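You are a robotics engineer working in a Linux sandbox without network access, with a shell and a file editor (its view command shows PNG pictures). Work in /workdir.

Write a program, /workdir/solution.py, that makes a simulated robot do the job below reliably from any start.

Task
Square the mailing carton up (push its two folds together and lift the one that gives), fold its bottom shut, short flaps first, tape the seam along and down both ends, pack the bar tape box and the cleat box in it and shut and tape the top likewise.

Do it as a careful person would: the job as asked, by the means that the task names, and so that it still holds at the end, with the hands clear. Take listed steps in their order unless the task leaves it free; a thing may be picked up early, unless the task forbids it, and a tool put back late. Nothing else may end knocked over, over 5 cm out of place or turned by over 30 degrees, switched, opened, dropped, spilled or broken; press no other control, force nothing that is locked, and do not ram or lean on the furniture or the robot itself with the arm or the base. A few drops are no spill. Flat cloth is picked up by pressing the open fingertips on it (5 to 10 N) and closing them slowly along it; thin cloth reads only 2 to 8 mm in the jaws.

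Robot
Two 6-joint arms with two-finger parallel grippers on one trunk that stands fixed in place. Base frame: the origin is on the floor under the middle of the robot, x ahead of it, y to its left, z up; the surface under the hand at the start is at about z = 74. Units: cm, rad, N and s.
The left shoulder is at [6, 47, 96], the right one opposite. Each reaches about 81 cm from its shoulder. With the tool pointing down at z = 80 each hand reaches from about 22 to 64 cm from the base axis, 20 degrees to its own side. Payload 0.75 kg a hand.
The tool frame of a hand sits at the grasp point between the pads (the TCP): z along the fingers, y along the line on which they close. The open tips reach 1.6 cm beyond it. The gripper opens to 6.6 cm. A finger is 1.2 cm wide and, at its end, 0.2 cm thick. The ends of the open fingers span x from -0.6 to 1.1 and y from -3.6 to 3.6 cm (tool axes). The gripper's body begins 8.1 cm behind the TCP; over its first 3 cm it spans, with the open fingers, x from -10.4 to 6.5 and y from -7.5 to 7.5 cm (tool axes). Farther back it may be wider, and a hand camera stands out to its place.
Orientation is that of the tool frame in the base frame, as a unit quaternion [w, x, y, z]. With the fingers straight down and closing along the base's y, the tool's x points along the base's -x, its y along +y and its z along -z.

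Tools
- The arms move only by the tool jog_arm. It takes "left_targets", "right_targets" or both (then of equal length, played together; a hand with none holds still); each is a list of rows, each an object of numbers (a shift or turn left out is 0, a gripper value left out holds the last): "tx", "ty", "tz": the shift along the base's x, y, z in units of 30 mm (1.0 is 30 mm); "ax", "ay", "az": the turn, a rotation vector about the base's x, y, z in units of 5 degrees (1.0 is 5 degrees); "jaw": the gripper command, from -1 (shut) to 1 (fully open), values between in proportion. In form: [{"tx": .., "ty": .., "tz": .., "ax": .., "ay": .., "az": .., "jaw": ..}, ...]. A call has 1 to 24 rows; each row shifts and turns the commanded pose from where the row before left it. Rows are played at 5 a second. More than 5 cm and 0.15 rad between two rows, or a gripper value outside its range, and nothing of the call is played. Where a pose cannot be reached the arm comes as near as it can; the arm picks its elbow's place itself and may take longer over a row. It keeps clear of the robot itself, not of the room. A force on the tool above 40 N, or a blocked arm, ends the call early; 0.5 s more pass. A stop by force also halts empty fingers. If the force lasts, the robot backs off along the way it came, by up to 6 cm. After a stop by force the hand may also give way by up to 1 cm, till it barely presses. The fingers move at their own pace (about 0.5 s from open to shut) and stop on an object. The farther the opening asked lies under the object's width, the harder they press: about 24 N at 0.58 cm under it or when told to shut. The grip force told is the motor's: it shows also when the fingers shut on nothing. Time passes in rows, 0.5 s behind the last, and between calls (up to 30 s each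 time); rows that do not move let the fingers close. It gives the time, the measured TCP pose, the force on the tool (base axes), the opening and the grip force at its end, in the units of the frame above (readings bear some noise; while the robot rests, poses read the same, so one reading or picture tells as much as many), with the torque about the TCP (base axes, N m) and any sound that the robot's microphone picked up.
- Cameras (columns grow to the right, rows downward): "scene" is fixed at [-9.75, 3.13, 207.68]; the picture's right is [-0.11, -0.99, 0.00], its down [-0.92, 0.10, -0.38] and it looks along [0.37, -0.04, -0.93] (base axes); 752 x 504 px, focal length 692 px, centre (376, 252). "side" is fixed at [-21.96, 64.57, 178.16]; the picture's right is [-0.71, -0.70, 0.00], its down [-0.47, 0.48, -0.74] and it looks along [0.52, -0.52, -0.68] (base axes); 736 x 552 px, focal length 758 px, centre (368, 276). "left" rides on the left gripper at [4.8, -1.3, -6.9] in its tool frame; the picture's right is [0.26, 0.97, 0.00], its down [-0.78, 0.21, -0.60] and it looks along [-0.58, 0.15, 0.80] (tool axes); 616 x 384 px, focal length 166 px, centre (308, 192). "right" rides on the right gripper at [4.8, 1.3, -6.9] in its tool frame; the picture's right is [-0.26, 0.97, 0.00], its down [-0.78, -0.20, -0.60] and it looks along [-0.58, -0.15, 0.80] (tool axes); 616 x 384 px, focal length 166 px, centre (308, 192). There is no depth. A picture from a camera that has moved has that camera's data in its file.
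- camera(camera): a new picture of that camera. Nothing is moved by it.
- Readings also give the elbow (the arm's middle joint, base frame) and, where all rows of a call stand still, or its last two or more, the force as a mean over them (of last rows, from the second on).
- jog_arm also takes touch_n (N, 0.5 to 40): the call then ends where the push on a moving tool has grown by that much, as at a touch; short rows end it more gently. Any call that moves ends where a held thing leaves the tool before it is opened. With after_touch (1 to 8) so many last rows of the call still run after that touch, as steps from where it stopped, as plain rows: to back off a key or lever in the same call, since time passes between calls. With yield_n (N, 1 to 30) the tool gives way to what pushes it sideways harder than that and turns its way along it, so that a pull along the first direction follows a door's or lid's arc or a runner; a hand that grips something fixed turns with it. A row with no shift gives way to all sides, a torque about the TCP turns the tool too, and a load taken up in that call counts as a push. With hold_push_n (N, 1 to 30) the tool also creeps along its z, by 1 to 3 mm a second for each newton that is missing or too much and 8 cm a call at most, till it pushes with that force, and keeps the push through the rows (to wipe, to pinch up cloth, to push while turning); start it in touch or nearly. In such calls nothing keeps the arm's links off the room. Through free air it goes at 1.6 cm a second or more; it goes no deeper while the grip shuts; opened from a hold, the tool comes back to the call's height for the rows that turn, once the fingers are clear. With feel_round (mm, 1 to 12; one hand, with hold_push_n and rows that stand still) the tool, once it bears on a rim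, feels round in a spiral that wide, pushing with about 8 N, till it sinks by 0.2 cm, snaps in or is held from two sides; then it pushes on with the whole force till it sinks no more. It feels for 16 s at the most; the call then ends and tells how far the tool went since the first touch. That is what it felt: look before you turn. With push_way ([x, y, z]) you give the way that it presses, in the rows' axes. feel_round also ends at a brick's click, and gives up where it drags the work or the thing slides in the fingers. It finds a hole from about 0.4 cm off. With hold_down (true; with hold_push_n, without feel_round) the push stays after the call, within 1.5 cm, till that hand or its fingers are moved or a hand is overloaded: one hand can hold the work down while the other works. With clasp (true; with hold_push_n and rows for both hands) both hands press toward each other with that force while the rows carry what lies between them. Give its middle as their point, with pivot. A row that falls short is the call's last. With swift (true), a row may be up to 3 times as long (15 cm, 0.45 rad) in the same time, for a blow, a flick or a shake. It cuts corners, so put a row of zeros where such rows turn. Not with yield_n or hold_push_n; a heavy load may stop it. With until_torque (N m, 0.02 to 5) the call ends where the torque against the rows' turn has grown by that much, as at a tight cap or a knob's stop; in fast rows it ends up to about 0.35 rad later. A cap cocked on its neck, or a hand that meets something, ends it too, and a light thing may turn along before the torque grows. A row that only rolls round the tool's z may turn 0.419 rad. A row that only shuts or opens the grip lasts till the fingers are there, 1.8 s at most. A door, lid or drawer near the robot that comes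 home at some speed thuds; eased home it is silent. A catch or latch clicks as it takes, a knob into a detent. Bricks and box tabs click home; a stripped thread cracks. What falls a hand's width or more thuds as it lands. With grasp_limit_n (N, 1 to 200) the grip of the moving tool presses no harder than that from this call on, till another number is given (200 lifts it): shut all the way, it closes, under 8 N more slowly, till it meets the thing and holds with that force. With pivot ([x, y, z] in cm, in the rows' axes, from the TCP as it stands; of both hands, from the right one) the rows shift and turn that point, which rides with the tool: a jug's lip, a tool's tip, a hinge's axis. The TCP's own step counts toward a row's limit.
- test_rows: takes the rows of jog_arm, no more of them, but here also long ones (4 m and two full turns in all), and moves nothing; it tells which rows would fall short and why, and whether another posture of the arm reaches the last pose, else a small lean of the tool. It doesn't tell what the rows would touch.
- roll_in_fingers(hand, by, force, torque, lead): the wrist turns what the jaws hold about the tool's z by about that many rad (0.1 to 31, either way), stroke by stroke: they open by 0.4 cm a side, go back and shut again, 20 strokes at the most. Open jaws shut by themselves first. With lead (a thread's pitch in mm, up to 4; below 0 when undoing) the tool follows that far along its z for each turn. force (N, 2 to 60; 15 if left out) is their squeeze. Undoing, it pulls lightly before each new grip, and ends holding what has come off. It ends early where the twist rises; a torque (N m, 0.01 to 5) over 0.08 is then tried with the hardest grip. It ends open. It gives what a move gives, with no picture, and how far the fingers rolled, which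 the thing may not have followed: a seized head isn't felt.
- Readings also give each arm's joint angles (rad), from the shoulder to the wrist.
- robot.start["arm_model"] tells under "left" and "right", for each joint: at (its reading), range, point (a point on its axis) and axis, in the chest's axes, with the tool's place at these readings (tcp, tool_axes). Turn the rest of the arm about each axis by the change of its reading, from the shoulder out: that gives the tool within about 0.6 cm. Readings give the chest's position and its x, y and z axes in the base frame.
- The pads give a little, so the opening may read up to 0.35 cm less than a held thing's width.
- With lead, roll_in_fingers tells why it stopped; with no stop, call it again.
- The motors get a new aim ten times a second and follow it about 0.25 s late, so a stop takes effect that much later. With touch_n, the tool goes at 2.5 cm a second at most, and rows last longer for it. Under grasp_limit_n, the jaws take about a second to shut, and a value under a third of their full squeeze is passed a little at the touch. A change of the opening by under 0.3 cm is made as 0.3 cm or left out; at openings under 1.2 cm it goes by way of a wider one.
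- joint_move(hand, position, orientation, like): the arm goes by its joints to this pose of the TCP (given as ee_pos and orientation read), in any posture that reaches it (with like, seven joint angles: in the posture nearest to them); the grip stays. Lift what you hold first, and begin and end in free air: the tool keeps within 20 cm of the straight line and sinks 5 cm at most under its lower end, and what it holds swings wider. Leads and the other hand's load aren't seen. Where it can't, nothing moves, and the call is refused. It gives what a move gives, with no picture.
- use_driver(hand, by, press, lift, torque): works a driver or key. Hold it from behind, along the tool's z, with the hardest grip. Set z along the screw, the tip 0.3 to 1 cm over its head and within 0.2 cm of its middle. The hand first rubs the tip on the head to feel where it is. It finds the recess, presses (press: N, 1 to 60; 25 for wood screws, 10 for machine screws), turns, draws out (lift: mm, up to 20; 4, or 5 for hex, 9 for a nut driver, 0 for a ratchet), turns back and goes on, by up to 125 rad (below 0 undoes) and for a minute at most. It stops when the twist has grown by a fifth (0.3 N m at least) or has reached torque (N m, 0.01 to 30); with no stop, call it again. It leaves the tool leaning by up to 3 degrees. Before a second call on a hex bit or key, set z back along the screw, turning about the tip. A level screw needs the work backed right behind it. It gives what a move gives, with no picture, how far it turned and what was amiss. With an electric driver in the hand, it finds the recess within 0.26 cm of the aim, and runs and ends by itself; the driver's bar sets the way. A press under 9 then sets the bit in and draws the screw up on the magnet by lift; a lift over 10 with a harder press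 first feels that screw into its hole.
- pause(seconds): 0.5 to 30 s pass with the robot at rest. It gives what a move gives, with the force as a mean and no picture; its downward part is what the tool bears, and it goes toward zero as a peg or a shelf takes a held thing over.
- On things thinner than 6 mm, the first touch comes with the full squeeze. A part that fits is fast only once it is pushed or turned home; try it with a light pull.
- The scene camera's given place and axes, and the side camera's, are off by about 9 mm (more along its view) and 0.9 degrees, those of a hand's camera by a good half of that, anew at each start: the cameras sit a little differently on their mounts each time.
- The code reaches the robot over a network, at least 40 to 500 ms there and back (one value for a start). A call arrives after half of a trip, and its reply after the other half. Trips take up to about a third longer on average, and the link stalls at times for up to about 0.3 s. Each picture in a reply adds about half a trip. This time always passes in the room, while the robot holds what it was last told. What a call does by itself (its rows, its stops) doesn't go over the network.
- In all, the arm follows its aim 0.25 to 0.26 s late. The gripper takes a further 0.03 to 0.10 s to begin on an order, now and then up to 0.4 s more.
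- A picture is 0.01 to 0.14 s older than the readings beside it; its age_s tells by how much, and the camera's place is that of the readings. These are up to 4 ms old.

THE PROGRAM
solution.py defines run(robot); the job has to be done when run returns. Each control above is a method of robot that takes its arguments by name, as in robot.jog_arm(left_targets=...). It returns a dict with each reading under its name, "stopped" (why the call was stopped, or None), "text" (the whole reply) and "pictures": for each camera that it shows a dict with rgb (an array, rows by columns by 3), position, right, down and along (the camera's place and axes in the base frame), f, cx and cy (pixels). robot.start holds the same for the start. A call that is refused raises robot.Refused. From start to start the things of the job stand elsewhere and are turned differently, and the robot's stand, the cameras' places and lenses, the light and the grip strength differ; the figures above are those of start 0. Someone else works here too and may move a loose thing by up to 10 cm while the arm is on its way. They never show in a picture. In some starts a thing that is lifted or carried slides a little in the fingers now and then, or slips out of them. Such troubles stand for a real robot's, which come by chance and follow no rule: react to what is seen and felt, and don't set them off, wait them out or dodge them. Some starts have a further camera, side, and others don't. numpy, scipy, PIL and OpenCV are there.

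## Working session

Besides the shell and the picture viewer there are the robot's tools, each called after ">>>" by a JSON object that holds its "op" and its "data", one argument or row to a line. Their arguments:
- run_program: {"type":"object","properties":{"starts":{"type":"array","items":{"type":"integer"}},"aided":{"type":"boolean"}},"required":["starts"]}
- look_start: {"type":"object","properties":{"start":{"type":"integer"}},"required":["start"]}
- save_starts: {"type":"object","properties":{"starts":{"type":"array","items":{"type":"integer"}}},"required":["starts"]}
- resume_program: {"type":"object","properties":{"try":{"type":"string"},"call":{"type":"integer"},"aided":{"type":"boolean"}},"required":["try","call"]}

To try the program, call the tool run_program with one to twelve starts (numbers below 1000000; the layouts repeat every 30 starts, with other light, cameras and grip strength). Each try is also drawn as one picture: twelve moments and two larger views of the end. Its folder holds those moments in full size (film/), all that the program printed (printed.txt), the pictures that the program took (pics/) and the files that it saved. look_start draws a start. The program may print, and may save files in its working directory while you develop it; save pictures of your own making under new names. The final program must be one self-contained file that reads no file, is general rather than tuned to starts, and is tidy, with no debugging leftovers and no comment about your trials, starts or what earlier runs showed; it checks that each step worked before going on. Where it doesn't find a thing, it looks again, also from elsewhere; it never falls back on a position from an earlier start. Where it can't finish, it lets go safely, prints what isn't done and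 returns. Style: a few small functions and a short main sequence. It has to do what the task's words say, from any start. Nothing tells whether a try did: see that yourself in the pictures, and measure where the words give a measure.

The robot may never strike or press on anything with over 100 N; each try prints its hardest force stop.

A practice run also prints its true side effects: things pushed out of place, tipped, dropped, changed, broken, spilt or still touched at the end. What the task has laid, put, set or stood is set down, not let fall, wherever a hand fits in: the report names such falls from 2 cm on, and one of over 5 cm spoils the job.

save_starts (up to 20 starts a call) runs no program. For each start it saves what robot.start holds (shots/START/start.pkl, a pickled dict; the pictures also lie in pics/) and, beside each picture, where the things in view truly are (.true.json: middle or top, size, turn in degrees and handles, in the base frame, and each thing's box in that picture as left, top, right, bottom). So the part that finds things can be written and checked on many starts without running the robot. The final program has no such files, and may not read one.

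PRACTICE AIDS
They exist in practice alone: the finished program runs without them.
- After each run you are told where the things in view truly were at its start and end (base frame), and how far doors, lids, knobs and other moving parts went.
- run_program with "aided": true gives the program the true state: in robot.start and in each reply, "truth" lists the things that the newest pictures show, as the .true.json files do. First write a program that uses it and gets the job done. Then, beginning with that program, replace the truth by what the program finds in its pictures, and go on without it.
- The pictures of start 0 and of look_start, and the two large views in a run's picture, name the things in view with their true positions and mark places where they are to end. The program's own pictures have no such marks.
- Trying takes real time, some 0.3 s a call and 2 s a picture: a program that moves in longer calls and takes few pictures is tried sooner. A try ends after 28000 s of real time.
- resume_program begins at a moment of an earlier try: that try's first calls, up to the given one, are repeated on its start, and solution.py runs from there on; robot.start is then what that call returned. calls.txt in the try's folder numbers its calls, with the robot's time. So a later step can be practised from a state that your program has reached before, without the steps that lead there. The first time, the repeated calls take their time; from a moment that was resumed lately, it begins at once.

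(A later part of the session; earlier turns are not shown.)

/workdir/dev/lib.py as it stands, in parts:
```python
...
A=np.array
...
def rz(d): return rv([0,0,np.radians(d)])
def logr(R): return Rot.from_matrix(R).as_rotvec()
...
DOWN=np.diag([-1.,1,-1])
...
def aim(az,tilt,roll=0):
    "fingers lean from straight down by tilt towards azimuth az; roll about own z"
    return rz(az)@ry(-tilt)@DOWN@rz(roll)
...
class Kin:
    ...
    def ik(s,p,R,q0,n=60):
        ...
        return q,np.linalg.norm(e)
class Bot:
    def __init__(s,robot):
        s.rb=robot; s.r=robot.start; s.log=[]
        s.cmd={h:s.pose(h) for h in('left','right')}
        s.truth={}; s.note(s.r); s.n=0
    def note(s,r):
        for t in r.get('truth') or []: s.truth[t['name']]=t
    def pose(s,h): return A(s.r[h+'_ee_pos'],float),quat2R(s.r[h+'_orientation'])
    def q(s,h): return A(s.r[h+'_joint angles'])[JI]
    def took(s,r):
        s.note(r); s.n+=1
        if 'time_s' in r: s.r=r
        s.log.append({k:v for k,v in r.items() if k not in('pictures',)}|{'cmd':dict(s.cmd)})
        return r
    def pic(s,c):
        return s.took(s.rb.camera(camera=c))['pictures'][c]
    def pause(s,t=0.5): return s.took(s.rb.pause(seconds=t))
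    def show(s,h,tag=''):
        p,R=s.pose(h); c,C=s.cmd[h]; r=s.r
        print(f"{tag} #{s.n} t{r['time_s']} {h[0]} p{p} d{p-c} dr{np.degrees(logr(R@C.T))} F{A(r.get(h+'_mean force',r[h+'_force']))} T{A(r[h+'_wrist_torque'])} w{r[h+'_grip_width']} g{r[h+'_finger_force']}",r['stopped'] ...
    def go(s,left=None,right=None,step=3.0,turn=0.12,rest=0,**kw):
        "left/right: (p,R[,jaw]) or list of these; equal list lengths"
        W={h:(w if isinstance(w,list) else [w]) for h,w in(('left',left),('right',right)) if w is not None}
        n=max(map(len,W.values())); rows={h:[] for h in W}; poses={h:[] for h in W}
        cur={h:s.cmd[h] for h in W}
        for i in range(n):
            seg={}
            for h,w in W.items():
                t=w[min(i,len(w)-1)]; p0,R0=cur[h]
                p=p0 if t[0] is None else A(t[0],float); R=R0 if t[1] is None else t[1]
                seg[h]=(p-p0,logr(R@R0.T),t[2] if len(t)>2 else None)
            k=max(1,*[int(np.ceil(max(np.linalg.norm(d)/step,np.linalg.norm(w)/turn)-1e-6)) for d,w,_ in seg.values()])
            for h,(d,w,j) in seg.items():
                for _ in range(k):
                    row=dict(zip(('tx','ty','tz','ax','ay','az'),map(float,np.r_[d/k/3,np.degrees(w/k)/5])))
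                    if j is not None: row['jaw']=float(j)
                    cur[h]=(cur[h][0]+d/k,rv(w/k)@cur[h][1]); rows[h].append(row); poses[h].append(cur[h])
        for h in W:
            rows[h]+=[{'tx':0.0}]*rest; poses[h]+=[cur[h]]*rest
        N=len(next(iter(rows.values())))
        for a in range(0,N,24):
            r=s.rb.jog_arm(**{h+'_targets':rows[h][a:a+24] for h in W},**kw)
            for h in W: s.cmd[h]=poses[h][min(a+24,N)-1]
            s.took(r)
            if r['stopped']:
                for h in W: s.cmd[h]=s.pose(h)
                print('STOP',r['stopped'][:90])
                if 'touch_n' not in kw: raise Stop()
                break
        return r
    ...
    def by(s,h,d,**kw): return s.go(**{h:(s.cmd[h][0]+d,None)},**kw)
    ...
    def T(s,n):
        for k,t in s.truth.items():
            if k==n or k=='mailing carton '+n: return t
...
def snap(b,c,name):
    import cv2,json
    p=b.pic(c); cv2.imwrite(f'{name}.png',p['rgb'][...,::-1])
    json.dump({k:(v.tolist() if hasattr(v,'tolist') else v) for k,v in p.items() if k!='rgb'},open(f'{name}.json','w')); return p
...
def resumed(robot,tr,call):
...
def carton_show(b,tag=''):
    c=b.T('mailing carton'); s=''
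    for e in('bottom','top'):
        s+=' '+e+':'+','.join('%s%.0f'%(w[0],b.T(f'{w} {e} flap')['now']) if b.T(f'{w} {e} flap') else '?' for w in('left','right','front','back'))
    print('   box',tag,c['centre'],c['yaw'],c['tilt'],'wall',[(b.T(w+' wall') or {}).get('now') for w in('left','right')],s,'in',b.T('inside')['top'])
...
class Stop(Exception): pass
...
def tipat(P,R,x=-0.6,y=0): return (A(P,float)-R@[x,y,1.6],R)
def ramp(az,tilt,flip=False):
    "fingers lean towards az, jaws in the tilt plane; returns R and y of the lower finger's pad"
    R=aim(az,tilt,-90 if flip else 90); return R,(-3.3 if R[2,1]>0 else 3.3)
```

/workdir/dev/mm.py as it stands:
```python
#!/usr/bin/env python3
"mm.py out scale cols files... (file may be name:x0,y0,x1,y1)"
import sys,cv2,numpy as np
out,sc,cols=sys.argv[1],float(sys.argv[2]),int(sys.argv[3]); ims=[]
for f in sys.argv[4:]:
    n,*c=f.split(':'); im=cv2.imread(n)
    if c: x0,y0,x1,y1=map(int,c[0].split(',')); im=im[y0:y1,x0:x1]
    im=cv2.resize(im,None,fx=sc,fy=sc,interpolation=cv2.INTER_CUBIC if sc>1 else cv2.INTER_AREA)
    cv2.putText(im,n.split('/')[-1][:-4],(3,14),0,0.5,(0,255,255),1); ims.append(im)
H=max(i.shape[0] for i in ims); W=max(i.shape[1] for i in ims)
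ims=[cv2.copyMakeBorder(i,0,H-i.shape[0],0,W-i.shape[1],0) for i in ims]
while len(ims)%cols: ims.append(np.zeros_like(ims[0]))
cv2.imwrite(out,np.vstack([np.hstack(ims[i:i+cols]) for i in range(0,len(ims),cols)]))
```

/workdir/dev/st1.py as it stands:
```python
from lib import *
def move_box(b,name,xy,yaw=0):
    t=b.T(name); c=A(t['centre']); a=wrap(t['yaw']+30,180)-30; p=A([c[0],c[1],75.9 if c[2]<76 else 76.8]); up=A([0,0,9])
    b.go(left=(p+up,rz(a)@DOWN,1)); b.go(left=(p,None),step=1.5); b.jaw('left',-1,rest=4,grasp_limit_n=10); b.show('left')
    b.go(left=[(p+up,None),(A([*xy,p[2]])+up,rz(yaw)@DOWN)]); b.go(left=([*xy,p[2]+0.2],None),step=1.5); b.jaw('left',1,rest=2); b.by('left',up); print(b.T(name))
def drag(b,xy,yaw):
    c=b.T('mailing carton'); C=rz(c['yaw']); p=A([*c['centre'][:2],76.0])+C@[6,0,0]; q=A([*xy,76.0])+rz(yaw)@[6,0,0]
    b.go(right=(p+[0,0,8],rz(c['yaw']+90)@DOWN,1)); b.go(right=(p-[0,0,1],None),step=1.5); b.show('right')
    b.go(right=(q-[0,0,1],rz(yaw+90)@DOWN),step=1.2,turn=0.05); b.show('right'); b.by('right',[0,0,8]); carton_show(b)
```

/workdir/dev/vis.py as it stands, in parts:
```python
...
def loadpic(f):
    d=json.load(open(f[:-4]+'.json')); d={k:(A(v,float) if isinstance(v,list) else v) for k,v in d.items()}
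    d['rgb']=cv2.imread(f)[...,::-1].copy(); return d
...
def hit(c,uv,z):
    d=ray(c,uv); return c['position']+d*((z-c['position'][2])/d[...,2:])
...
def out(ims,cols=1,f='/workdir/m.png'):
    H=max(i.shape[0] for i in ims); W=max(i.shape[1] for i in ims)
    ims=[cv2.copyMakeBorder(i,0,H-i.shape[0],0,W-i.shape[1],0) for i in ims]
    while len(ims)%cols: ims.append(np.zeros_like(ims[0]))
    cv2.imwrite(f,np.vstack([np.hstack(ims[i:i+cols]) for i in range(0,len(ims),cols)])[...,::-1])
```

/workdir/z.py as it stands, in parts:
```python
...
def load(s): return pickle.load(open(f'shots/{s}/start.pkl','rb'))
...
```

>>> {"op": "resume_program", "data": {
  "try": "010_start0",
  "call": 19,
  "aided": true
}}

```text
start 0: the program ran to its end; ended at 92 s after 27 calls; force stops 0; side effects: mail carton left is still touched; picture: runs/016_start0/film.png
truly, at the start (base frame, cm): mailing carton middle [41.3, -16.9, 74.2], turned -82.0 degrees; bar tape box middle [52.0, 17.0, 76.5], turned -90.0 degrees; mailing carton inside top [36.9, -17.6, 81.3], turned -82.0 degrees; cleat box middle [36.8, 11.1, 75.5], turned -38.0 degrees; mailing carton back wall middle [43.4, -30.7, 75.1], turned to 178.0 degrees (shut 90.0, open 0.0); mailing carton back top flap middle [52.0, -29.5, 75.1], turned to 0.0 degrees (shut 90.0, open 0.0); mailing carton back bottom flap middle [34.9, -32.0, 75.1], turned to 0.0 degrees (shut 90.0, open 0.0); red tape gun middle [47.2, -49.8, 76.9], turned 15.0 degrees; mailing carton front top flap middle [49.9, -15.6, 74.2], turned to 0.0 degrees (shut 90.0, open 0.0); mailing carton left wall middle [40.9, -13.9, 74.8], turned to 2.0 degrees (shut 90.0, open 0.0); mailing carton left top flap middle [49.1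, -12.7, 74.8], turned to 0.0 degrees (shut 90.0, open 0.0); mailing carton front bottom flap middle [32.8, -18.2, 74.2], turned to 0.0 degrees (shut 90.0, open 0.0); mailing carton left bottom flap middle [32.8, -15.1, 74.8], turned to 0.0 degrees (shut 90.0, open 0.0); derailleur leaflet middle [78.9, -38.0, 87.3], turned -90.0 degrees
truly, at the end (base frame, cm): bar tape box middle [47.1, 36.2, 76.5], turned 1.0 degrees; mailing carton inside top [38.9, -4.9, 81.3], turned -88.0 degrees; cleat box middle [33.3, 36.2, 75.5], turned -1.0 degrees; mailing carton left wall middle [43.2, -1.7, 74.8], turned to 2.0 degrees (shut 90.0, open 0.0); mailing carton left top flap middle [51.5, -1.4, 74.8], turned to 0.0 degrees (shut 90.0, open 0.0); mailing carton left bottom flap middle [35.0, -2.0, 74.8], turned to 0.0 degrees (shut 90.0, open 0.0); mailing carton front top flap middle [52.0, -4.4, 74.2], turned to 0.0 degrees (shut 90.0, open 0.0); mailing carton front bottom flap middle [34.7, -5.0, 74.2], turned to 0.0 degrees (shut 90.0, open 0.0); mailing carton back bottom flap middle [35.2, -19.0, 75.1], turned to 0.0 degrees (shut 90.0, open 0.0); mailing carton back wall middle [43.8, -18.7, 75.1], turned to 178.0 degrees (shut 90.0, open 0.0); mailing carton back top flap middle [52.4, -18.4, 75.1], turned to 0.0 degrees (shut 90.0, open 0.0); red tape gun middle [47.2, -49.8, 76.9], turned 15.0 degrees; carton leaflet middle [68.0, 18.4, 87.3], turned -89.0 degrees; derailleur leaflet middle [78.9, -38.0, 87.3], turned -90.0 degrees
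truly, parts that move: mailing carton back wall turns from 90 (shut) to 0 (open) degrees: 178 at the start, 178 to 178 on the way, 178 at the end; mailing carton back top flap turns from 90 (shut) to 0 (open) degrees: 0 at the start, 0 to 0 on the way, 0 at the end; mailing carton back bottom flap turns from 90 (shut) to 0 (open) degrees: 0 at the start, 0 to 0 on the way, 0 at the end; mailing carton front top flap turns from 90 (shut) to 0 (open) degrees: 0 at the start, 0 to 0 on the way, 0 at the end; mailing carton left wall turns from 90 (shut) to 0 (open) degrees: 2 at the start, 2 to 2 on the way, 2 at the end; mailing carton left top flap turns from 90 (shut) to 0 (open) degrees: 0 at the start, 0 to 0 on the way, 0 at the end; mailing carton front bottom flap turns from 90 (shut) to 0 (open) degrees: 0 at the start, 0 to 0 on the way, 0 at the end; mailing carton left bottom flap turns from 90 (shut) to 0 (open) degrees: 0 at the start, 0 to 0 on the way, 0 at the end
```

```bash
cd /workdir; d=$(dev/last); cut -c1-200 $d/log.txt; python dev/mm.py m.png 1 3 $d/s0.png:250,130,650,450 $d/s1.png:250,130,650,450 $d/s30.png:250,130,650,450 $d/s60.png:250,130,650,450 $d/s90.png:250,130,650,450 $d/r0.png:100,60,500,380
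```

```text
 #22 t50.2 l p[45.02 -1.03 78.24] d[ 0.67 -0.68  3.24] dr[-3.32 -0.34  0.47] F[-4.9  5.2 19.8] T[-0.8   0.06 -0.2 ] w6.61 g0.0  
[[-0.03  0.64  0.77]
 [ 1.    0.02  0.03]
 [-0.    0.77 -0.64]] -3.3
 #23 t53.2 r p[ 33.74 -19.82  84.96] d[ 3.67  4.26 -0.6 ] dr[-13.75  12.41  23.76] F[ 3.3  5.6 -3.1] T[0.   0.03 0.06] w6.61 g0.2  
[ 0.98  0.16  2.3  -1.17  0.45  3.04]
 #24 t54.3 r p[ 33.79 -19.75  85.  ] d[3.72 4.33 7.94] dr[-13.36  12.11  23.73] F[-0.1  1.1  3.4] T[-0.08 -0.02 -0.07] w6.61 g0.0  
 #27 t58.0 r p[ 38.73 -19.66  84.86] d[3.17 4.23 7.7 ] dr[-13.49  12.52  23.78] F[-5.  -5.2  1.9] T[-0.04 -0.03 -0.07] w6.61 g0.1  
   box  [43.3, -4.8, 74.2] -88.0 0 wall [2.0, None]  bottom:l0,?,f0,b0 top:l0,?,f0,b0 in [38.8, -5.0, 81.3]
 #29 t60.2 r p[ 39.85 -19.7   87.1 ] d[3.18 4.15 6.79] dr[-14.24  13.4   24.01] F[-1.3 -0.6 -4.7] T[ 0.06 -0.06  0.03] w6.61 g0.0  
   box  [43.3, -4.8, 74.2] -88.0 0 wall [2.0, None]  bottom:l0,?,f0,b0 top:l0,?,f0,b0 in [38.8, -5.0, 81.3]
   box released [43.3, -4.8, 74.2] -88.0 0 wall [2.0, None]  bottom:l0,?,f0,b0 top:l0,?,f0,b0 in [38.8, -4.9, 81.3]
 #35 t71.2 r p[ 41.49 -19.69  88.55] d[3.18 4.1  6.6 ] dr[-14.14  13.67  23.97] F[-0.1  0.4 -6.2] T[ 0.06 -0.05  0.  ] w6.61 g0.0  
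   box  [43.3, -4.8, 74.2] -88.0 0 wall [2.0, None]  bottom:l0,?,f0,b0 top:l0,?,f0,b0 in [38.8, -4.9, 81.3]
   box released [43.3, -4.8, 74.2] -88.0 0 wall [2.0, None]  bottom:l0,?,f0,b0 top:l0,?,f0,b0 in [38.8, -4.9, 81.3]
 #41 t82.7 r p[ 43.74 -19.45  88.9 ] d[3.18 4.26 6.34] dr[-14.14  13.67  23.97] F[-1.7 -0.5 -6. ] T[ 0.04 -0.03  0.03] w6.61 g0.0  
   box  [43.3, -4.8, 74.2] -88.0 0 wall [2.0, None]  bottom:l0,?,f0,b0 top:l0,?,f0,b0 in [38.9, -4.9, 81.3]
   box released [43.3, -4.8, 74.2] -88.0 0 wall [2.0, None]  bottom:l0,?,f0,b0 top:l0,?,f0,b0 in [38.9, -4.9, 81.3]
```

View /workdir/m.png

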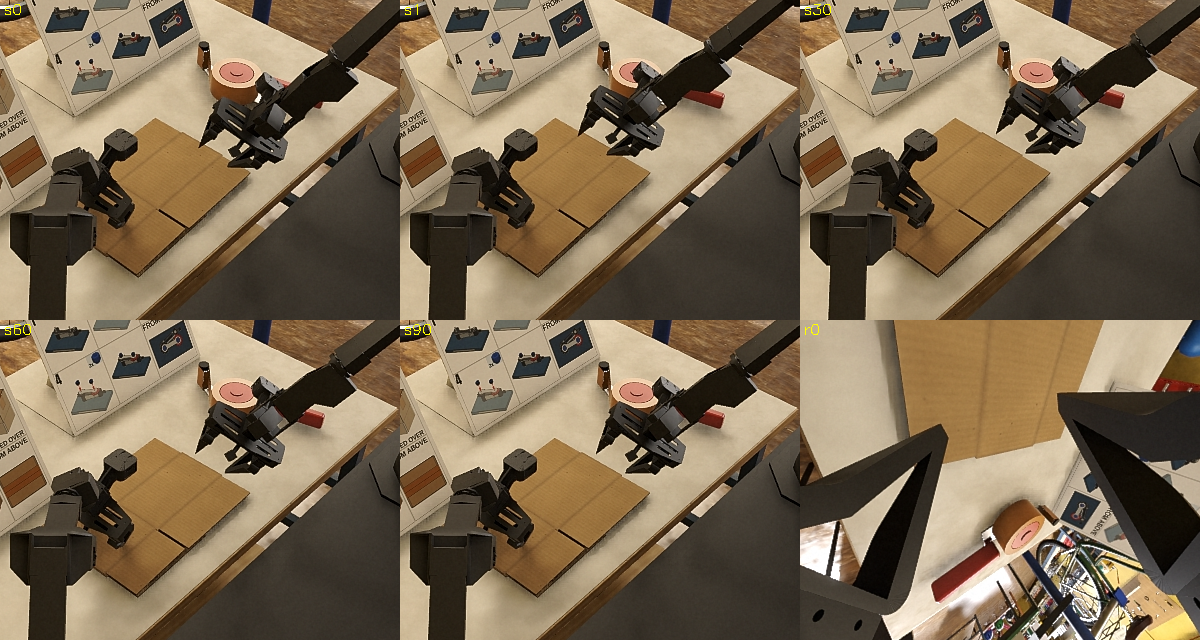

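```bash
cd /workdir; python - <<'E'
import sys; sys.path.insert(0,'dev')
from lib import *
L=pickle.load(open('runs/016_start0/log.pkl','rb'))
for r in L[18:26]:
    if 'time_s' in r: print(r['time_s'],r['left_ee_pos'],r['cmd']['left'][0],r['left_force'],r['left_joint angles'],r['right_joint angles'])
print(L[21]['text'][:900])
print(L[22]['text'][:600])
E
```

```text
48.0 [44.21, 0.45, 82.93] [44.35 -0.35 83.2 ] [-8.7, 7.8, 2.3] [0.782, 0.836, 0.0, 1.093, 0.382, 0.951, -0.922] [0.819, 0.742, 0.0, 1.258, -0.016, 1.166, 0.817]
50.2 [45.02, -1.03, 78.24] [44.35 -0.35 75.  ] [-4.9, 5.2, 19.8] [0.785, 0.932, 0.0, 1.1, 0.464, 0.787, -1.019] [0.81, 0.749, 0.0, 1.265, -0.021, 1.173, 0.817]
53.2 [43.81, -1.59, 77.07] [44.35 -0.35 75.  ] [-1.2, -2.0, 13.8] [0.808, 0.951, 0.0, 1.098, 0.457, 0.785, -1.023] [0.983, 0.164, 0.0, 2.304, -1.166, 0.452, 3.044]
54.3 [43.81, -1.58, 77.07] [44.35 -0.35 75.  ] [-1.6, -1.3, 12.7] [0.808, 0.951, 0.0, 1.096, 0.457, 0.787, -1.023] [0.983, 0.164, 0.0, 2.306, -1.183, 0.447, 3.065]
time_s: 50.2
left_ee_pos: [45.02, -1.03, 78.24]
left_orientation: [0.178, 0.671, 0.7, -0.168]
left_force: [-4.9, 5.2, 19.8]
left_wrist_torque: [-0.8, 0.06, -0.2]
left_grip_width: 6.61
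left_finger_force: 0.0
left_joint angles: [0.785, 0.932, 0.0, 1.1, 0.464, 0.787, -1.019]
left_elbow: [25.51, 27.48, 109.11]
right_ee_pos: [41.49, -10.35, 81.14]
right_orientation: [-0.008, 0.0, 1.0, -0.023]
right_force: [0.5, -1.2, -13.0]
right_wrist_torque: [-0.69, 0.4, -0.03]
right_grip_width: 6.61
right_finger_force: 0.0
right_joint angles: [0.81, 0.749, 0.0, 1.265, -0.021, 1.173, 0.817]
right_elbow: [23.11, -29.11, 113.91]
left joints allow a turn about the tool's z of: [1.92, -4.014]
chest position: [0.01, 0.01, 96.01]
chest axes: [[1.0, 0.0, 0.0], [0.0, 1.0, 0.0], [0.0, 0.0, 1.0]]
time_s: 53.2
left_ee_pos: [43.81, -1.59, 77.07]
left_orientation: [0.168, 0.681, 0.693, -0.167]
left_force: [-1.2, -2.0, 13.8]
left_wrist_torque: [-0.1, -0.29, 0.02]
left_grip_width: 6.61
left_finger_force: 0.2
left_joint angles: [0.808, 0.951, 0.0, 1.098, 0.457, 0.785, -1.023]
left_elbow: [25.3, 26.91, 108.62]
right_ee_pos: [33.74, -19.82, 84.96]
right_orientation: [0.226, 0.472, 0.826, 0.209]
right_force: [3.3, 5.6, -3.1]
right_wrist_torque: [0.0, 0.03, 0.06]
right_grip_width: 6.61
right_finger_force: 0.2
right_joint angles: [0.983, 0.164, 0.0, 2.304, -1.166, 0.452, 3.044]
right_elbow: [12.0
```

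```bash
cd /workdir; python - <<'E'
s=open('dev/lib.py').read()
s=s.replace("""        for h in W:
            rows[h]+=[{'tx':0.0}]*rest""","""        for h in W:
            q=s.q(h)
            for p,R in poses[h]:
                q,e=KIN[h].ik(p,R,q,20)
                if e>0.6: print('UNREACH',h,p,q,e); raise Stop()
            rows[h]+=[{'tx':0.0}]*rest""")
s=s.replace("class Bot:","_m=pickle.load(open('/workdir/shots/0/start.pkl','rb'))['arm_model']; KIN={h:Kin(_m[h]) for h in('left','right')}\nclass Bot:")
s=s.replace("""                for h in W: s.cmd[h]=s.pose(h)
                print('STOP'""","""                for h in (W if 'touch' in r['stopped'] else s.cmd): s.cmd[h]=s.pose(h)
                s.log[-1]['cmd']=dict(s.cmd)
                print('STOP'""")
open('dev/lib.py','w').write(s)
E
cat > solution.py <<'E'
import sys; sys.path.insert(0,'/workdir/dev')
from st1 import *
@main
def run(robot,B):
    b=resumed(robot,'010',19); B.append(b)
    b.pic('scene'); c=b.T('mailing carton'); C=rz(c['yaw']); o=A([*c['centre'][:2],74.0]); yaw=c['yaw']
    W=lambda X,Y,z:o+C@[X,Y,z]
    RL=aim(yaw,20)
    RR,yy=ramp(yaw+90,50,True); print(RR,yy)
    Rr=lambda Y,z,X=19: tipat(W(X,Y,z),RR,0,yy)
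    b.go(right=([35,-28,92],DOWN)); b.go(right=(*Rr(-15,8),1)); b.show('right'); print(b.q('right'))
    b.go(left=(*tipat(W(-3,1,8),RL),1)); b.go(left=tipat(W(-3,1,-0.4),RL),step=1.5); b.show('left')
    b.go(right=Rr(-15,-0.6),step=1.5); b.show('right'); snap(b,'right','r0'); snap(b,'side','s0')
    b.go(right=Rr(-9.5,-0.5),step=0.7); b.show('right'); carton_show(b); snap(b,'side','s1')
    for ang in (30,60,90):
        a=np.radians(ang)
        b.go(right=Rr(-5-4.5*np.cos(a)+0.5,1+4.5*np.sin(a)),step=1); b.show('right'); carton_show(b); snap(b,'side',f'u{ang}')
        b.go(right=Rr(-14,3),step=2); b.pause(2); snap(b,'side',f's{ang}'); carton_show(b,'released')
        b.go(right=Rr(-15,-0.6),step=1.5); b.go(right=Rr(-9.5,-0.5),step=0.7)
E
```

```text
(no output)
```

>>> {"op": "resume_program", "data": {
  "try": "010_start0",
  "call": 19,
  "aided": true
}}

```text
start 0: the program ran to its end; ended at 98 s after 31 calls; force stops 0; side effects: mail carton left is still touched; picture: runs/017_start0/film.png
truly, at the start (base frame, cm): mailing carton middle [41.3, -16.9, 74.2], turned -82.0 degrees; bar tape box middle [52.0, 17.0, 76.5], turned -90.0 degrees; mailing carton inside top [36.9, -17.6, 81.3], turned -82.0 degrees; cleat box middle [36.8, 11.1, 75.5], turned -38.0 degrees; mailing carton back wall middle [43.4, -30.7, 75.1], turned to 178.0 degrees (shut 90.0, open 0.0); mailing carton back top flap middle [52.0, -29.5, 75.1], turned to 0.0 degrees (shut 90.0, open 0.0); mailing carton back bottom flap middle [34.9, -32.0, 75.1], turned to 0.0 degrees (shut 90.0, open 0.0); red tape gun middle [47.2, -49.8, 76.9], turned 15.0 degrees; mailing carton front top flap middle [49.9, -15.6, 74.2], turned to 0.0 degrees (shut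 90.0, open 0.0); mailing carton left wall middle [40.9, -13.9, 74.8], turned to 2.0 degrees (shut 90.0, open 0.0); mailing carton left top flap middle [49.1, -12.7, 74.8], turned to 0.0 degrees (shut 90.0, open 0.0); mailing carton front bottom flap middle [32.8, -18.2, 74.2], turned to 0.0 degrees (shut 90.0, open 0.0); mailing carton left bottom flap middle [32.8, -15.1, 74.8], turned to 0.0 degrees (shut 90.0, open 0.0); derailleur leaflet middle [78.9, -38.0, 87.3], turned -90.0 degrees
truly, at the end (base frame, cm): bar tape box middle [47.1, 36.2, 76.5], turned 1.0 degrees; mailing carton inside top [39.5, -5.4, 81.3], turned -89.0 degrees; cleat box middle [33.3, 36.2, 75.5], turned -1.0 degrees; mailing carton left wall middle [43.9, -2.3, 74.8], turned to 2.0 degrees (shut 90.0, open 0.0); mailing carton left top flap middle [52.2, -2.1, 74.8], turned to 0.0 degrees (shut 90.0, open 0.0); mailing carton right bottom flap middle [36.1, -22.4, 74.4], turned to -0.0 degrees (shut 90.0, open 0.0); mailing carton left bottom flap middle [35.7, -2.4, 74.8], turned to 0.0 degrees (shut 90.0, open 0.0); mailing carton front top flap middle [52.6, -5.1, 74.2], turned to 0.0 degrees (shut 90.0, open 0.0); mailing carton back bottom flap middle [35.7, -19.4, 75.1], turned to 0.0 degrees (shut 90.0, open 0.0); mailing carton front bottom flap middle [35.4, -5.5, 74.2], turned to 0.0 degrees (shut 90.0, open 0.0); mailing carton back wall middle [44.3, -19.3, 75.1], turned to 178.0 degrees (shut 90.0, open 0.0); mailing carton back top flap middle [52.9, -19.1, 75.1], turned to 0.0 degrees (shut 90.0, open 0.0); red tape gun middle [47.2, -49.8, 76.9], turned 15.0 degrees; carton leaflet middle [68.0, 18.4, 87.3], turned -89.0 degrees; derailleur leaflet middle [78.9,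 -38.0, 87.3], turned -90.0 degrees
truly, parts that move: mailing carton back wall turns from 90 (shut) to 0 (open) degrees: 178 at the start, 178 to 178 on the way, 178 at the end; mailing carton back top flap turns from 90 (shut) to 0 (open) degrees: 0 at the start, 0 to 0 on the way, 0 at the end; mailing carton back bottom flap turns from 90 (shut) to 0 (open) degrees: 0 at the start, 0 to 0 on the way, 0 at the end; mailing carton front top flap turns from 90 (shut) to 0 (open) degrees: 0 at the start, 0 to 0 on the way, 0 at the end; mailing carton left wall turns from 90 (shut) to 0 (open) degrees: 2 at the start, 2 to 2 on the way, 2 at the end; mailing carton left top flap turns from 90 (shut) to 0 (open) degrees: 0 at the start, 0 to 0 on the way, 0 at the end; mailing carton front bottom flap turns from 90 (shut) to 0 (open) degrees: 0 at the start, 0 to 0 on the way, 0 at the end; mailing carton left bottom flap turns from 90 (shut) to 0 (open) degrees: 0 at the start, 0 to 0 on the way, 0 at the end
```

```bash
cd /workdir; d=$(dev/last); cut -c1-200 $d/log.txt; python dev/mm.py m.png 1 3 $d/s1.png:250,130,650,450 $d/u30.png:250,130,650,450 $d/s30.png:250,130,650,450 $d/u90.png:250,130,650,450 $d/s90.png:250,130,650,450 $d/r0.png:100,60,500,380
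```

```text
[[ 0.03 -0.64  0.77]
 [-1.   -0.02  0.03]
 [-0.   -0.77 -0.64]] 3.3
 #22 t51.0 r p[ 30.12 -24.26  86.26] d[ 0.05 -0.18  0.7 ] dr[0.89 1.05 0.66] F[2.1 2.  2.3] T[-0.08  0.03 -0.01] w6.61 g0.0  
[ 1.18  0.09  2.52 -1.51  0.75  0.87]
 #24 t56.7 l p[44.7  -0.3  76.94] d[0.34 0.16 2.04] dr[-1.11  0.57 -0.05] F[-7.7  9.7 18.4] T[ 0.34 -0.37  0.15] w6.53 g0.1  
 #25 t58.3 r p[ 30.11 -24.15  82.74] d[ 0.04 -0.07  5.78] dr[0.79 1.02 0.88] F[1.7 1.1 2.6] T[-0.04  0.11  0.12] w6.61 g0.1  
 #28 t61.9 r p[ 35.17 -24.24  82.52] d[-0.39 -0.35  5.46] dr[0.35 1.3  0.85] F[-4.4 -4.6  3.5] T[ 0.03 -0.09 -0.15] w6.61 g0.0  
   box  [43.9, -5.1, 74.2] -89.0 0 wall [2.0, None]  bottom:l0,r-0,f0,b0 top:l0,?,f0,b0 in [39.4, -5.2, 81.4]
 #30 t64.1 r p[ 36.17 -24.34  85.55] d[-0.5  -0.49  4.74] dr[-0.6   1.72  1.13] F[-1.5 -0.8 -5.6] T[-0.02 -0.1  -0.02] w6.61 g0.0  
   box  [43.9, -5.1, 74.2] -89.0 0 wall [2.0, None]  bottom:l0,r-0,f0,b0 top:l0,?,f0,b0 in [39.5, -5.2, 81.3]
   box released [43.9, -5.1, 74.2] -89.0 0 wall [2.0, None]  bottom:l0,r-0,f0,b0 top:l0,?,f0,b0 in [39.5, -5.3, 81.3]
 #37 t76.0 r p[ 37.87 -24.26  87.1 ] d[-0.44 -0.47  4.65] dr[-0.67  1.79  1.1 ] F[-2.   0.  -5.5] T[-0.05 -0.09 -0.04] w6.61 g0.1  
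   box  [43.9, -5.1, 74.2] -89.0 0 wall [2.0, None]  bottom:l0,r-0,f0,b0 top:l0,?,f0,b0 in [39.5, -5.3, 81.3]
   box released [43.9, -5.1, 74.2] -89.0 0 wall [2.0, None]  bottom:l0,r-0,f0,b0 top:l0,?,f0,b0 in [39.5, -5.3, 81.3]
 #44 t88.0 r p[ 40.14 -24.17  87.57] d[-0.42 -0.46  4.51] dr[-0.6   2.08  1.13] F[-0.4 -0.6 -5.3] T[-0.01 -0.06 -0.03] w6.61 g0.1  
   box  [43.9, -5.1, 74.2] -89.0 0 wall [2.0, None]  bottom:l0,r-0,f0,b0 top:l0,?,f0,b0 in [39.5, -5.3, 81.3]
   box released [43.9, -5.1, 74.2] -89.0 0 wall [2.0, None]  bottom:l0,r-0,f0,b0 top:l0,?,f0,b0 in [39.5, -5.4, 81.3]
```

View /workdir/m.png

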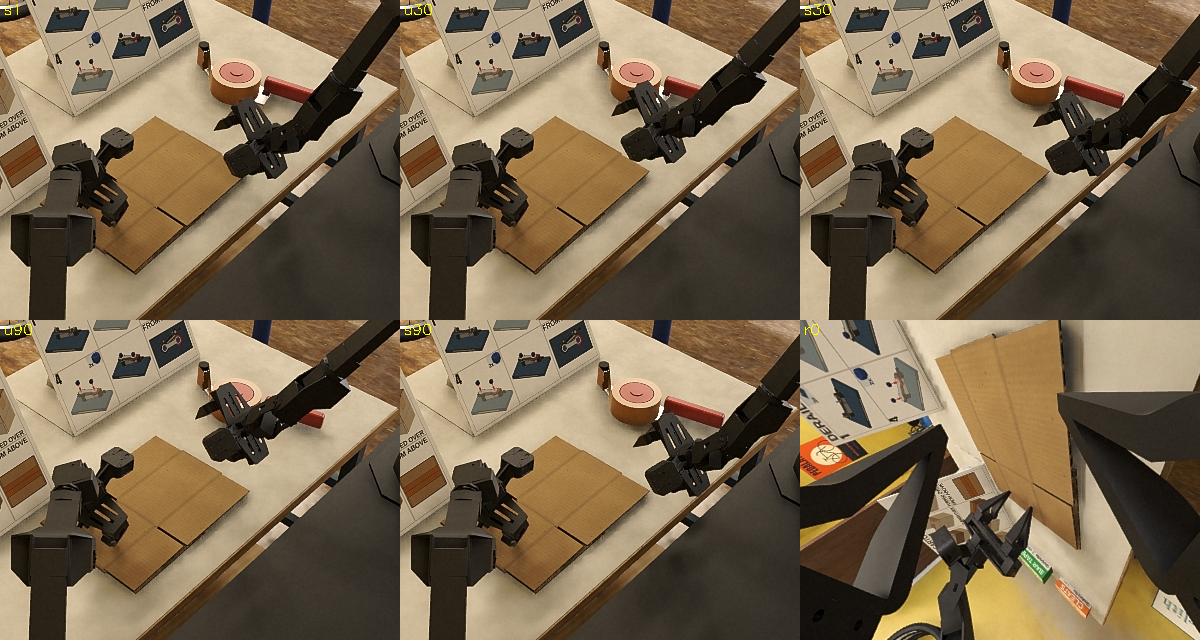

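```bash
cd /workdir; python - <<'E'
import sys; sys.path.insert(0,'dev')
from lib import *
L=pickle.load(open('runs/017_start0/log.pkl','rb'))
print(L[24]['text'][-900:]); print(L[24].keys())
E
sed -n 22,30p runs/017_start0/calls.txt | cut -c1-400
```

```text
2, -0.34, 76.94]
left_orientation: [0.129, 0.682, 0.708, -0.131]
left_force: [-6.4, 9.1, 17.1]
left_wrist_torque: [0.3, -0.4, 0.15]
left_grip_width: 6.53
left_finger_force: 0.0
left_joint angles: [0.805, 0.983, 0.0, 1.005, 0.319, 0.904, -0.897]
left_elbow: [25.59, 26.6, 107.68]
right_ee_pos: [30.11, -24.15, 82.74]
right_orientation: [-0.305, 0.657, -0.629, 0.281]
right_force: [1.7, 1.1, 2.6]
right_wrist_torque: [-0.04, 0.11, 0.12]
right_grip_width: 6.61
right_finger_force: 0.1
right_joint angles: [1.178, 0.236, 0.0, 2.534, -1.676, 0.75, 1.093]
right_elbow: [10.91, -35.19, 123.8]
right hand out of reach, approached as far as the arm can: row 3 (row 3: the arm would meet the robot's body; short by 0.7 cm and 0.0 rad)
right joints allow a turn about the tool's z of: [1.92, 0.0]
chest position: [-0.02, 0.02, 96.01]
chest axes: [[1.0, 0.0, 0.0003], [0.0, 1.0, -0.0001], [-0.0003, 0.0001, 1.0]]
dict_keys(['stopped', 'text', 'time_s', 'left_ee_pos', 'left_orientation', 'left_force', 'left_wrist_torque', 'left_grip_width', 'left_finger_force', 'left_joint angles', 'left_elbow', 'right_ee_pos', 'right_orientation', 'right_force', 'right_wrist_torque', 'right_grip_width', 'right_finger_force', 'right_joint angles', 'right_elbow', 'right hand out of reach, approached as far as the arm can', "right joints allow a turn about the tool's z of", 'chest position', 'chest axes', 'truth', 'cmd'])
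22 51.0 s jog_arm
23 54.6 s jog_arm
24 56.7 s jog_arm
25 58.3 s jog_arm
26 58.7 s camera
27 59.2 s camera
28 61.9 s jog_arm
29 62.3 s camera
30 64.1 s jog_arm
```

View /workdir/start0/pics/000_scene.png

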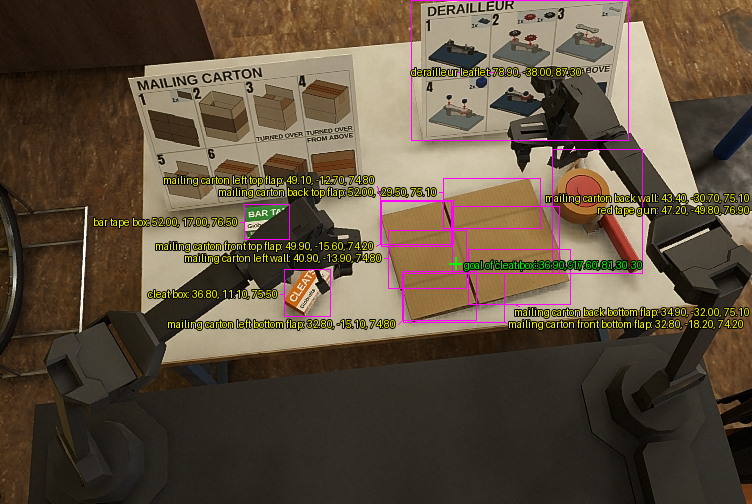

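```bash
cd /workdir; python - <<'E'
import sys; sys.path.insert(0,'dev')
from vis import *
sc=loadpic('shots/0/pics/000_scene.png') if os.path.exists('shots/0/pics/000_scene.png') else None
print(os.listdir('shots/0/pics'))
sd=loadpic('shots/0/pics/000_side.png')
for z in (70,74,76,78,80,83):
    print(z,hit(sc,A([[35,405],[300,378],[600,346]]),z)[:,:2].ravel(),hit(sd,A([[400,495],[500,400],[590,318]]),z)[:,:2].ravel())
out([sd['rgb'][200:,300:]])
E
```

```text
['000_scene.png', '000_left.json', '000_left.png', '000_side.true.json', '000_scene.json', '000_scene.true.json', '000_right.true.json', '000_right.png', '000_left.true.json', '000_side.json', '000_right.json', '000_side.png']
70 [ 20.88  67.32  20.49  15.07  20.33 -46.03] [ 20.55  14.07  20.78 -12.53  20.51 -41.51]
74 [ 19.99  65.45  19.61  14.73  19.46 -44.6 ] [ 18.98  15.94  19.2   -9.68  18.94 -37.58]
76 [ 19.55  64.52  19.17  14.55  19.02 -43.89] [ 18.19  16.87  18.41  -8.25  18.16 -35.62]
78 [ 19.1   63.59  18.74  14.38  18.58 -43.17] [ 17.4   17.8   17.62  -6.83  17.37 -33.66]
80 [ 18.66  62.65  18.3   14.21  18.15 -42.46] [ 16.62  18.74  16.83  -5.4   16.59 -31.7 ]
83 [ 17.99  61.26  17.64  13.95  17.49 -41.39] [ 15.44  20.14  15.65  -3.26  15.41 -28.76]
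```

View /workdir/m.png

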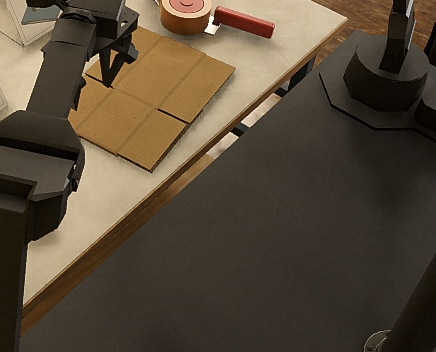

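```bash
cd /workdir; cat >> dev/lib.py <<'E'
def trows(b,h,poses):
    p0,R0=b.cmd[h]; rows=[]
    for p,R in poses:
        p=A(p,float); rows.append(dict(zip(('tx','ty','tz','ax','ay','az'),map(float,np.r_[(p-p0)/3,np.degrees(logr(R@R0.T))/5])))); p0,R0=p,R
    return b.rb.test_rows(**{h+'_targets':rows})['text']
E
cat > solution.py <<'E'
import sys; sys.path.insert(0,'/workdir/dev')
from st1 import *
import re
@main
def run(robot,B):
    b=Bot(robot); B.append(b)
    first=True
    for name,R in (('down',DOWN),('aim0_50',aim(0,50)),('ramp',aim(0,50,-90)),('aim0_85',aim(0,85))):
      for y in(-24,-5):
        for x in (20,26,32,38):
            t=trows(b,'right',[([x,y,96],R)]+[([x,y,z],R) for z in range(94,71,-2)])
            if first: print(t); first=False
            m=re.search(r'row (\d+): ([^;]*)',t)
            print(name,x,y,(96-2*(int(m[1])-1),m[2]) if m else 'ok')
E
```

```text
(no output)
```

>>> {"op": "run_program", "data": {
  "starts": [0],
  "aided": true
}}

```text
start 0: the program ran to its end; ended at 12 s after 32 calls; force stops 0; side effects: none; picture: runs/018_start0/film.png
truly, at the start (base frame, cm): mailing carton middle [41.3, -16.9, 74.2], turned -82.0 degrees; bar tape box middle [52.0, 17.0, 76.5], turned -90.0 degrees; mailing carton inside top [36.9, -17.6, 81.3], turned -82.0 degrees; cleat box middle [36.8, 11.1, 75.5], turned -38.0 degrees; mailing carton back wall middle [43.4, -30.7, 75.1], turned to 178.0 degrees (shut 90.0, open 0.0); mailing carton back top flap middle [52.0, -29.5, 75.1], turned to 0.0 degrees (shut 90.0, open 0.0); mailing carton back bottom flap middle [34.9, -32.0, 75.1], turned to 0.0 degrees (shut 90.0, open 0.0); red tape gun middle [47.2, -49.8, 76.9], turned 15.0 degrees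; mailing carton front top flap middle [49.9, -15.6, 74.2], turned to 0.0 degrees (shut 90.0, open 0.0); mailing carton left wall middle [40.9, -13.9, 74.8], turned to 2.0 degrees (shut 90.0, open 0.0); mailing carton left top flap middle [49.1, -12.7, 74.8], turned to 0.0 degrees (shut 90.0, open 0.0); mailing carton front bottom flap middle [32.8, -18.2, 74.2], turned to 0.0 degrees (shut 90.0, open 0.0); mailing carton left bottom flap middle [32.8, -15.1, 74.8], turned to 0.0 degrees (shut 90.0, open 0.0); derailleur leaflet middle [78.9, -38.0, 87.3], turned -90.0 degrees
truly, at the end (base frame, cm): mailing carton middle [41.3, -16.9, 74.2], turned -82.0 degrees; bar tape box middle [52.0, 17.0, 76.5], turned -90.0 degrees; mailing carton inside top [36.9, -17.6, 81.3], turned -82.0 degrees; cleat box middle [36.8, 11.1, 75.5], turned -38.0 degrees; mailing carton back wall middle [43.4, -30.7, 75.1], turned to 178.0 degrees (shut 90.0, open 0.0); mailing carton back top flap middle [52.0, -29.5, 75.1], turned to 0.0 degrees (shut 90.0, open 0.0); mailing carton back bottom flap middle [34.9, -32.0, 75.1], turned to 0.0 degrees (shut 90.0, open 0.0); red tape gun middle [47.2, -49.8, 76.9], turned 15.0 degrees; mailing carton front top flap middle [49.9, -15.6, 74.2], turned to 0.0 degrees (shut 90.0, open 0.0); mailing carton left wall middle [40.9, -13.9, 74.8], turned to 2.0 degrees (shut 90.0, open 0.0); mailing carton left top flap middle [49.1, -12.7, 74.8], turned to 0.0 degrees (shut 90.0, open 0.0); mailing carton front bottom flap middle [32.8, -18.2, 74.2], turned to 0.0 degrees (shut 90.0, open 0.0); mailing carton left bottom flap middle [32.8, -15.1, 74.8], turned to 0.0 degrees (shut 90.0, open 0.0); derailleur leaflet middle [78.9, -38.0, 87.3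], turned -90.0 degrees
truly, parts that move: mailing carton back wall turns from 90 (shut) to 0 (open) degrees: 178 at the start, 178 to 178 on the way, 178 at the end; mailing carton back top flap turns from 90 (shut) to 0 (open) degrees: 0 at the start, 0 to 0 on the way, 0 at the end; mailing carton back bottom flap turns from 90 (shut) to 0 (open) degrees: 0 at the start, 0 to 0 on the way, 0 at the end; mailing carton front top flap turns from 90 (shut) to 0 (open) degrees: 0 at the start, 0 to 0 on the way, 0 at the end; mailing carton left wall turns from 90 (shut) to 0 (open) degrees: 2 at the start, 2 to 2 on the way, 2 at the end; mailing carton left top flap turns from 90 (shut) to 0 (open) degrees: 0 at the start, 0 to 0 on the way, 0 at the end; mailing carton front bottom flap turns from 90 (shut) to 0 (open) degrees: 0 at the start, 0 to 0 on the way, 0 at the end; mailing carton left bottom flap turns from 90 (shut) to 0 (open) degrees: 0 at the start, 0 to 0 on the way, 0 at the end
```

```bash
cd /workdir; d=$(dev/last); cut -c1-400 $d/log.txt
```

```text
right hand would fall short: row 10, 11, 12, 13 (row 10: the arm would meet the robot's body; short by 0.6 cm and 0.0 rad; no clear posture reaches the last pose from here; it does with the tool turned by [0.0, 0.524, 0.0] rad about the base axes)
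down 20 -24 (78, "the arm would meet the robot's body")
down 26 -24 ok
down 32 -24 ok
down 38 -24 ok
down 20 -5 (78, "the arm would meet the robot's body")
down 26 -5 ok
down 32 -5 ok
down 38 -5 ok
aim0_50 20 -24 (82, "the arm would meet the robot's body")
aim0_50 26 -24 (82, "the arm would meet the robot's body")
aim0_50 32 -24 (74, "the arm would meet the robot's body")
aim0_50 38 -24 ok
aim0_50 20 -5 (82, "the arm would meet the robot's body")
aim0_50 26 -5 (82, "the arm would meet the robot's body")
aim0_50 32 -5 (74, "the arm would meet the robot's body")
aim0_50 38 -5 ok
ramp 20 -24 (84, "the arm would meet the robot's body")
ramp 26 -24 (82, "the arm would meet the robot's body")
ramp 32 -24 (74, "the arm would meet the robot's body")
ramp 38 -24 ok
ramp 20 -5 (84, "the arm would meet the robot's body")
ramp 26 -5 (82, "the arm would meet the robot's body")
ramp 32 -5 (74, "the arm would meet the robot's body")
ramp 38 -5 ok
aim0_85 20 -24 (88, "the arm would meet the robot's body")
aim0_85 26 -24 (88, "the arm would meet the robot's body")
aim0_85 32 -24 (84, 'joint 6 at its end (1 is at the shoulder)')
aim0_85 38 -24 (82, 'joint 6 at its end (1 is at the shoulder)')
aim0_85 20 -5 (88, "the arm would meet the robot's body")
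aim0_85 26 -5 (88, "the arm would meet the robot's body")
aim0_85 32 -5 (84, "the arm would meet the robot's body")
aim0_85 38 -5 (82, "the arm would meet the robot's body")
```

```bash
cd /workdir
python - <<'E'
s=open('dev/lib.py').read()
s=s.replace("""            s.took(r)
            if r['stopped']:""","""            s.took(r)
            for k in r:
                if 'out of reach' in k: print('SHORT',k[:5],r[k][:110])
            if r['stopped']:""")
open('dev/lib.py','w').write(s)
E
cat > solution.py <<'E'
import sys; sys.path.insert(0,'/workdir/dev')
from st1 import *
@main
def run(robot,B):
    b=resumed(robot,'010',19); B.append(b)
    b.pic('scene'); c=b.T('mailing carton'); C=rz(c['yaw']); o=A([*c['centre'][:2],74.0]); yaw=c['yaw']
    W=lambda X,Y,z:o+C@[X,Y,z]
    RL=aim(yaw,20)
    RR,yy=ramp(yaw+180,45,True); print(RR,yy)
    Rr=lambda X,Y,z: tipat(W(X,Y,z),RR,0,yy)
    b.go(right=([38,-30,92],DOWN)); b.go(right=(*Rr(27,-9.5,8),1)); b.show('right'); print(b.q('right'))
    b.go(left=(*tipat(W(-3,1,8),RL),1)); b.go(left=tipat(W(-3,1,-0.2),RL),step=1.5); b.show('left')
    for ang in (30,60,90):
        b.go(right=Rr(27,-9.5,-0.7),step=1.5); b.show('right')
        b.go(right=Rr(21,-9.5,-0.6),step=0.7); b.show('right'); snap(b,'side','s1'); carton_show(b)
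        a=np.radians(ang)
        b.go(right=[Rr(21,-5-4.5*np.cos(t)+0.5*np.sin(t),1+4.5*np.sin(t)) for t in np.linspace(0,a,4)],step=1); b.show('right'); snap(b,'side',f'u{ang}'); carton_show(b)
        b.by('right',[0,-6,0]); b.pause(2); snap(b,'side',f's{ang}'); carton_show(b,'released')
        b.go(right=Rr(27,-9.5,4))
E
```

```text
(no output)
```

>>> {"op": "resume_program", "data": {
  "try": "010_start0",
  "call": 19,
  "aided": true
}}

```text
start 0: the program ran to its end; ended at 101 s after 33 calls; force stops 0; side effects: mail carton left is still touched; picture: runs/019_start0/film.png
truly, at the start (base frame, cm): mailing carton middle [41.3, -16.9, 74.2], turned -82.0 degrees; bar tape box middle [52.0, 17.0, 76.5], turned -90.0 degrees; mailing carton inside top [36.9, -17.6, 81.3], turned -82.0 degrees; cleat box middle [36.8, 11.1, 75.5], turned -38.0 degrees; mailing carton back wall middle [43.4, -30.7, 75.1], turned to 178.0 degrees (shut 90.0, open 0.0); mailing carton back top flap middle [52.0, -29.5, 75.1], turned to 0.0 degrees (shut 90.0, open 0.0); mailing carton back bottom flap middle [34.9, -32.0, 75.1], turned to 0.0 degrees (shut 90.0, open 0.0); red tape gun middle [47.2, -49.8, 76.9], turned 15.0 degrees; mailing carton front top flap middle [49.9, -15.6, 74.2], turned to 0.0 degrees (shut 90.0, open 0.0); mailing carton left wall middle [40.9, -13.9, 74.8], turned to 2.0 degrees (shut 90.0, open 0.0); mailing carton left top flap middle [49.1, -12.7, 74.8], turned to 0.0 degrees (shut 90.0, open 0.0); mailing carton front bottom flap middle [32.8, -18.2, 74.2], turned to 0.0 degrees (shut 90.0, open 0.0); mailing carton left bottom flap middle [32.8, -15.1, 74.8], turned to 0.0 degrees (shut 90.0, open 0.0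); derailleur leaflet middle [78.9, -38.0, 87.3], turned -90.0 degrees
truly, at the end (base frame, cm): bar tape box middle [47.1, 36.2, 76.5], turned 1.0 degrees; mailing carton inside top [41.0, -4.9, 81.3], turned -85.0 degrees; cleat box middle [33.3, 36.2, 75.5], turned -1.0 degrees; mailing carton left wall middle [45.2, -1.5, 74.8], turned to 2.0 degrees (shut 90.0, open 0.0); mailing carton left top flap middle [53.4, -0.8, 74.8], turned to -0.2 degrees (shut 90.0, open 0.0); mailing carton left bottom flap middle [36.9, -2.2, 74.8], turned to 0.0 degrees (shut 90.0, open 0.0); mailing carton front top flap middle [54.0, -3.7, 74.2], turned to 0.4 degrees (shut 90.0, open 0.0); mailing carton front bottom flap middle [36.8, -5.3, 74.2], turned to 0.0 degrees (shut 90.0, open 0.0); mailing carton right bottom flap middle [38.7, -22.2, 74.5], turned to 0.7 degrees (shut 90.0, open 0.0); mailing carton back bottom flap middle [38.1, -19.2, 75.1], turned to -0.8 degrees (shut 90.0, open 0.0); mailing carton back wall middle [46.7, -18.4, 75.1], turned to 178.0 degrees (shut 90.0, open 0.0); mailing carton back top flap middle [55.3, -17.7, 75.0], turned to 0.5 degrees (shut 90.0, open 0.0); red tape gun middle [47.2, -49.8, 76.9], turned 15.0 degrees; carton leaflet middle [68.0, 18.4, 87.3], turned -89.0 degrees; derailleur leaflet middle [78.9, -38.0, 87.3], turned -90.0 degrees
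truly, parts that move: mailing carton back wall turns from 90 (shut) to 0 (open) degrees: 178 at the start, 178 to 178 on the way, 178 at the end; mailing carton back top flap turns from 90 (shut) to 0 (open) degrees: 0 at the start, 0 to 0.5 on the way, 0.5 at the end; mailing carton back bottom flap turns from 90 (shut) to 0 (open) degrees: 0 at the start, -3.4 to 0 on the way, -0.8 at the end; mailing carton front top flap turns from 90 (shut) to 0 (open) degrees: 0 at the start, 0 to 0.5 on the way, 0.4 at the end; mailing carton left wall turns from 90 (shut) to 0 (open) degrees: 2 at the start, 2 to 2 on the way, 2 at the end; mailing carton left top flap turns from 90 (shut) to 0 (open) degrees: 0 at the start, -0.2 to 0 on the way, -0.2 at the end; mailing carton front bottom flap turns from 90 (shut) to 0 (open) degrees: 0 at the start, 0 to 0 on the way, 0 at the end; mailing carton left bottom flap turns from 90 (shut) to 0 (open) degrees: 0 at the start, 0 to 0 on the way, 0 at the end
```

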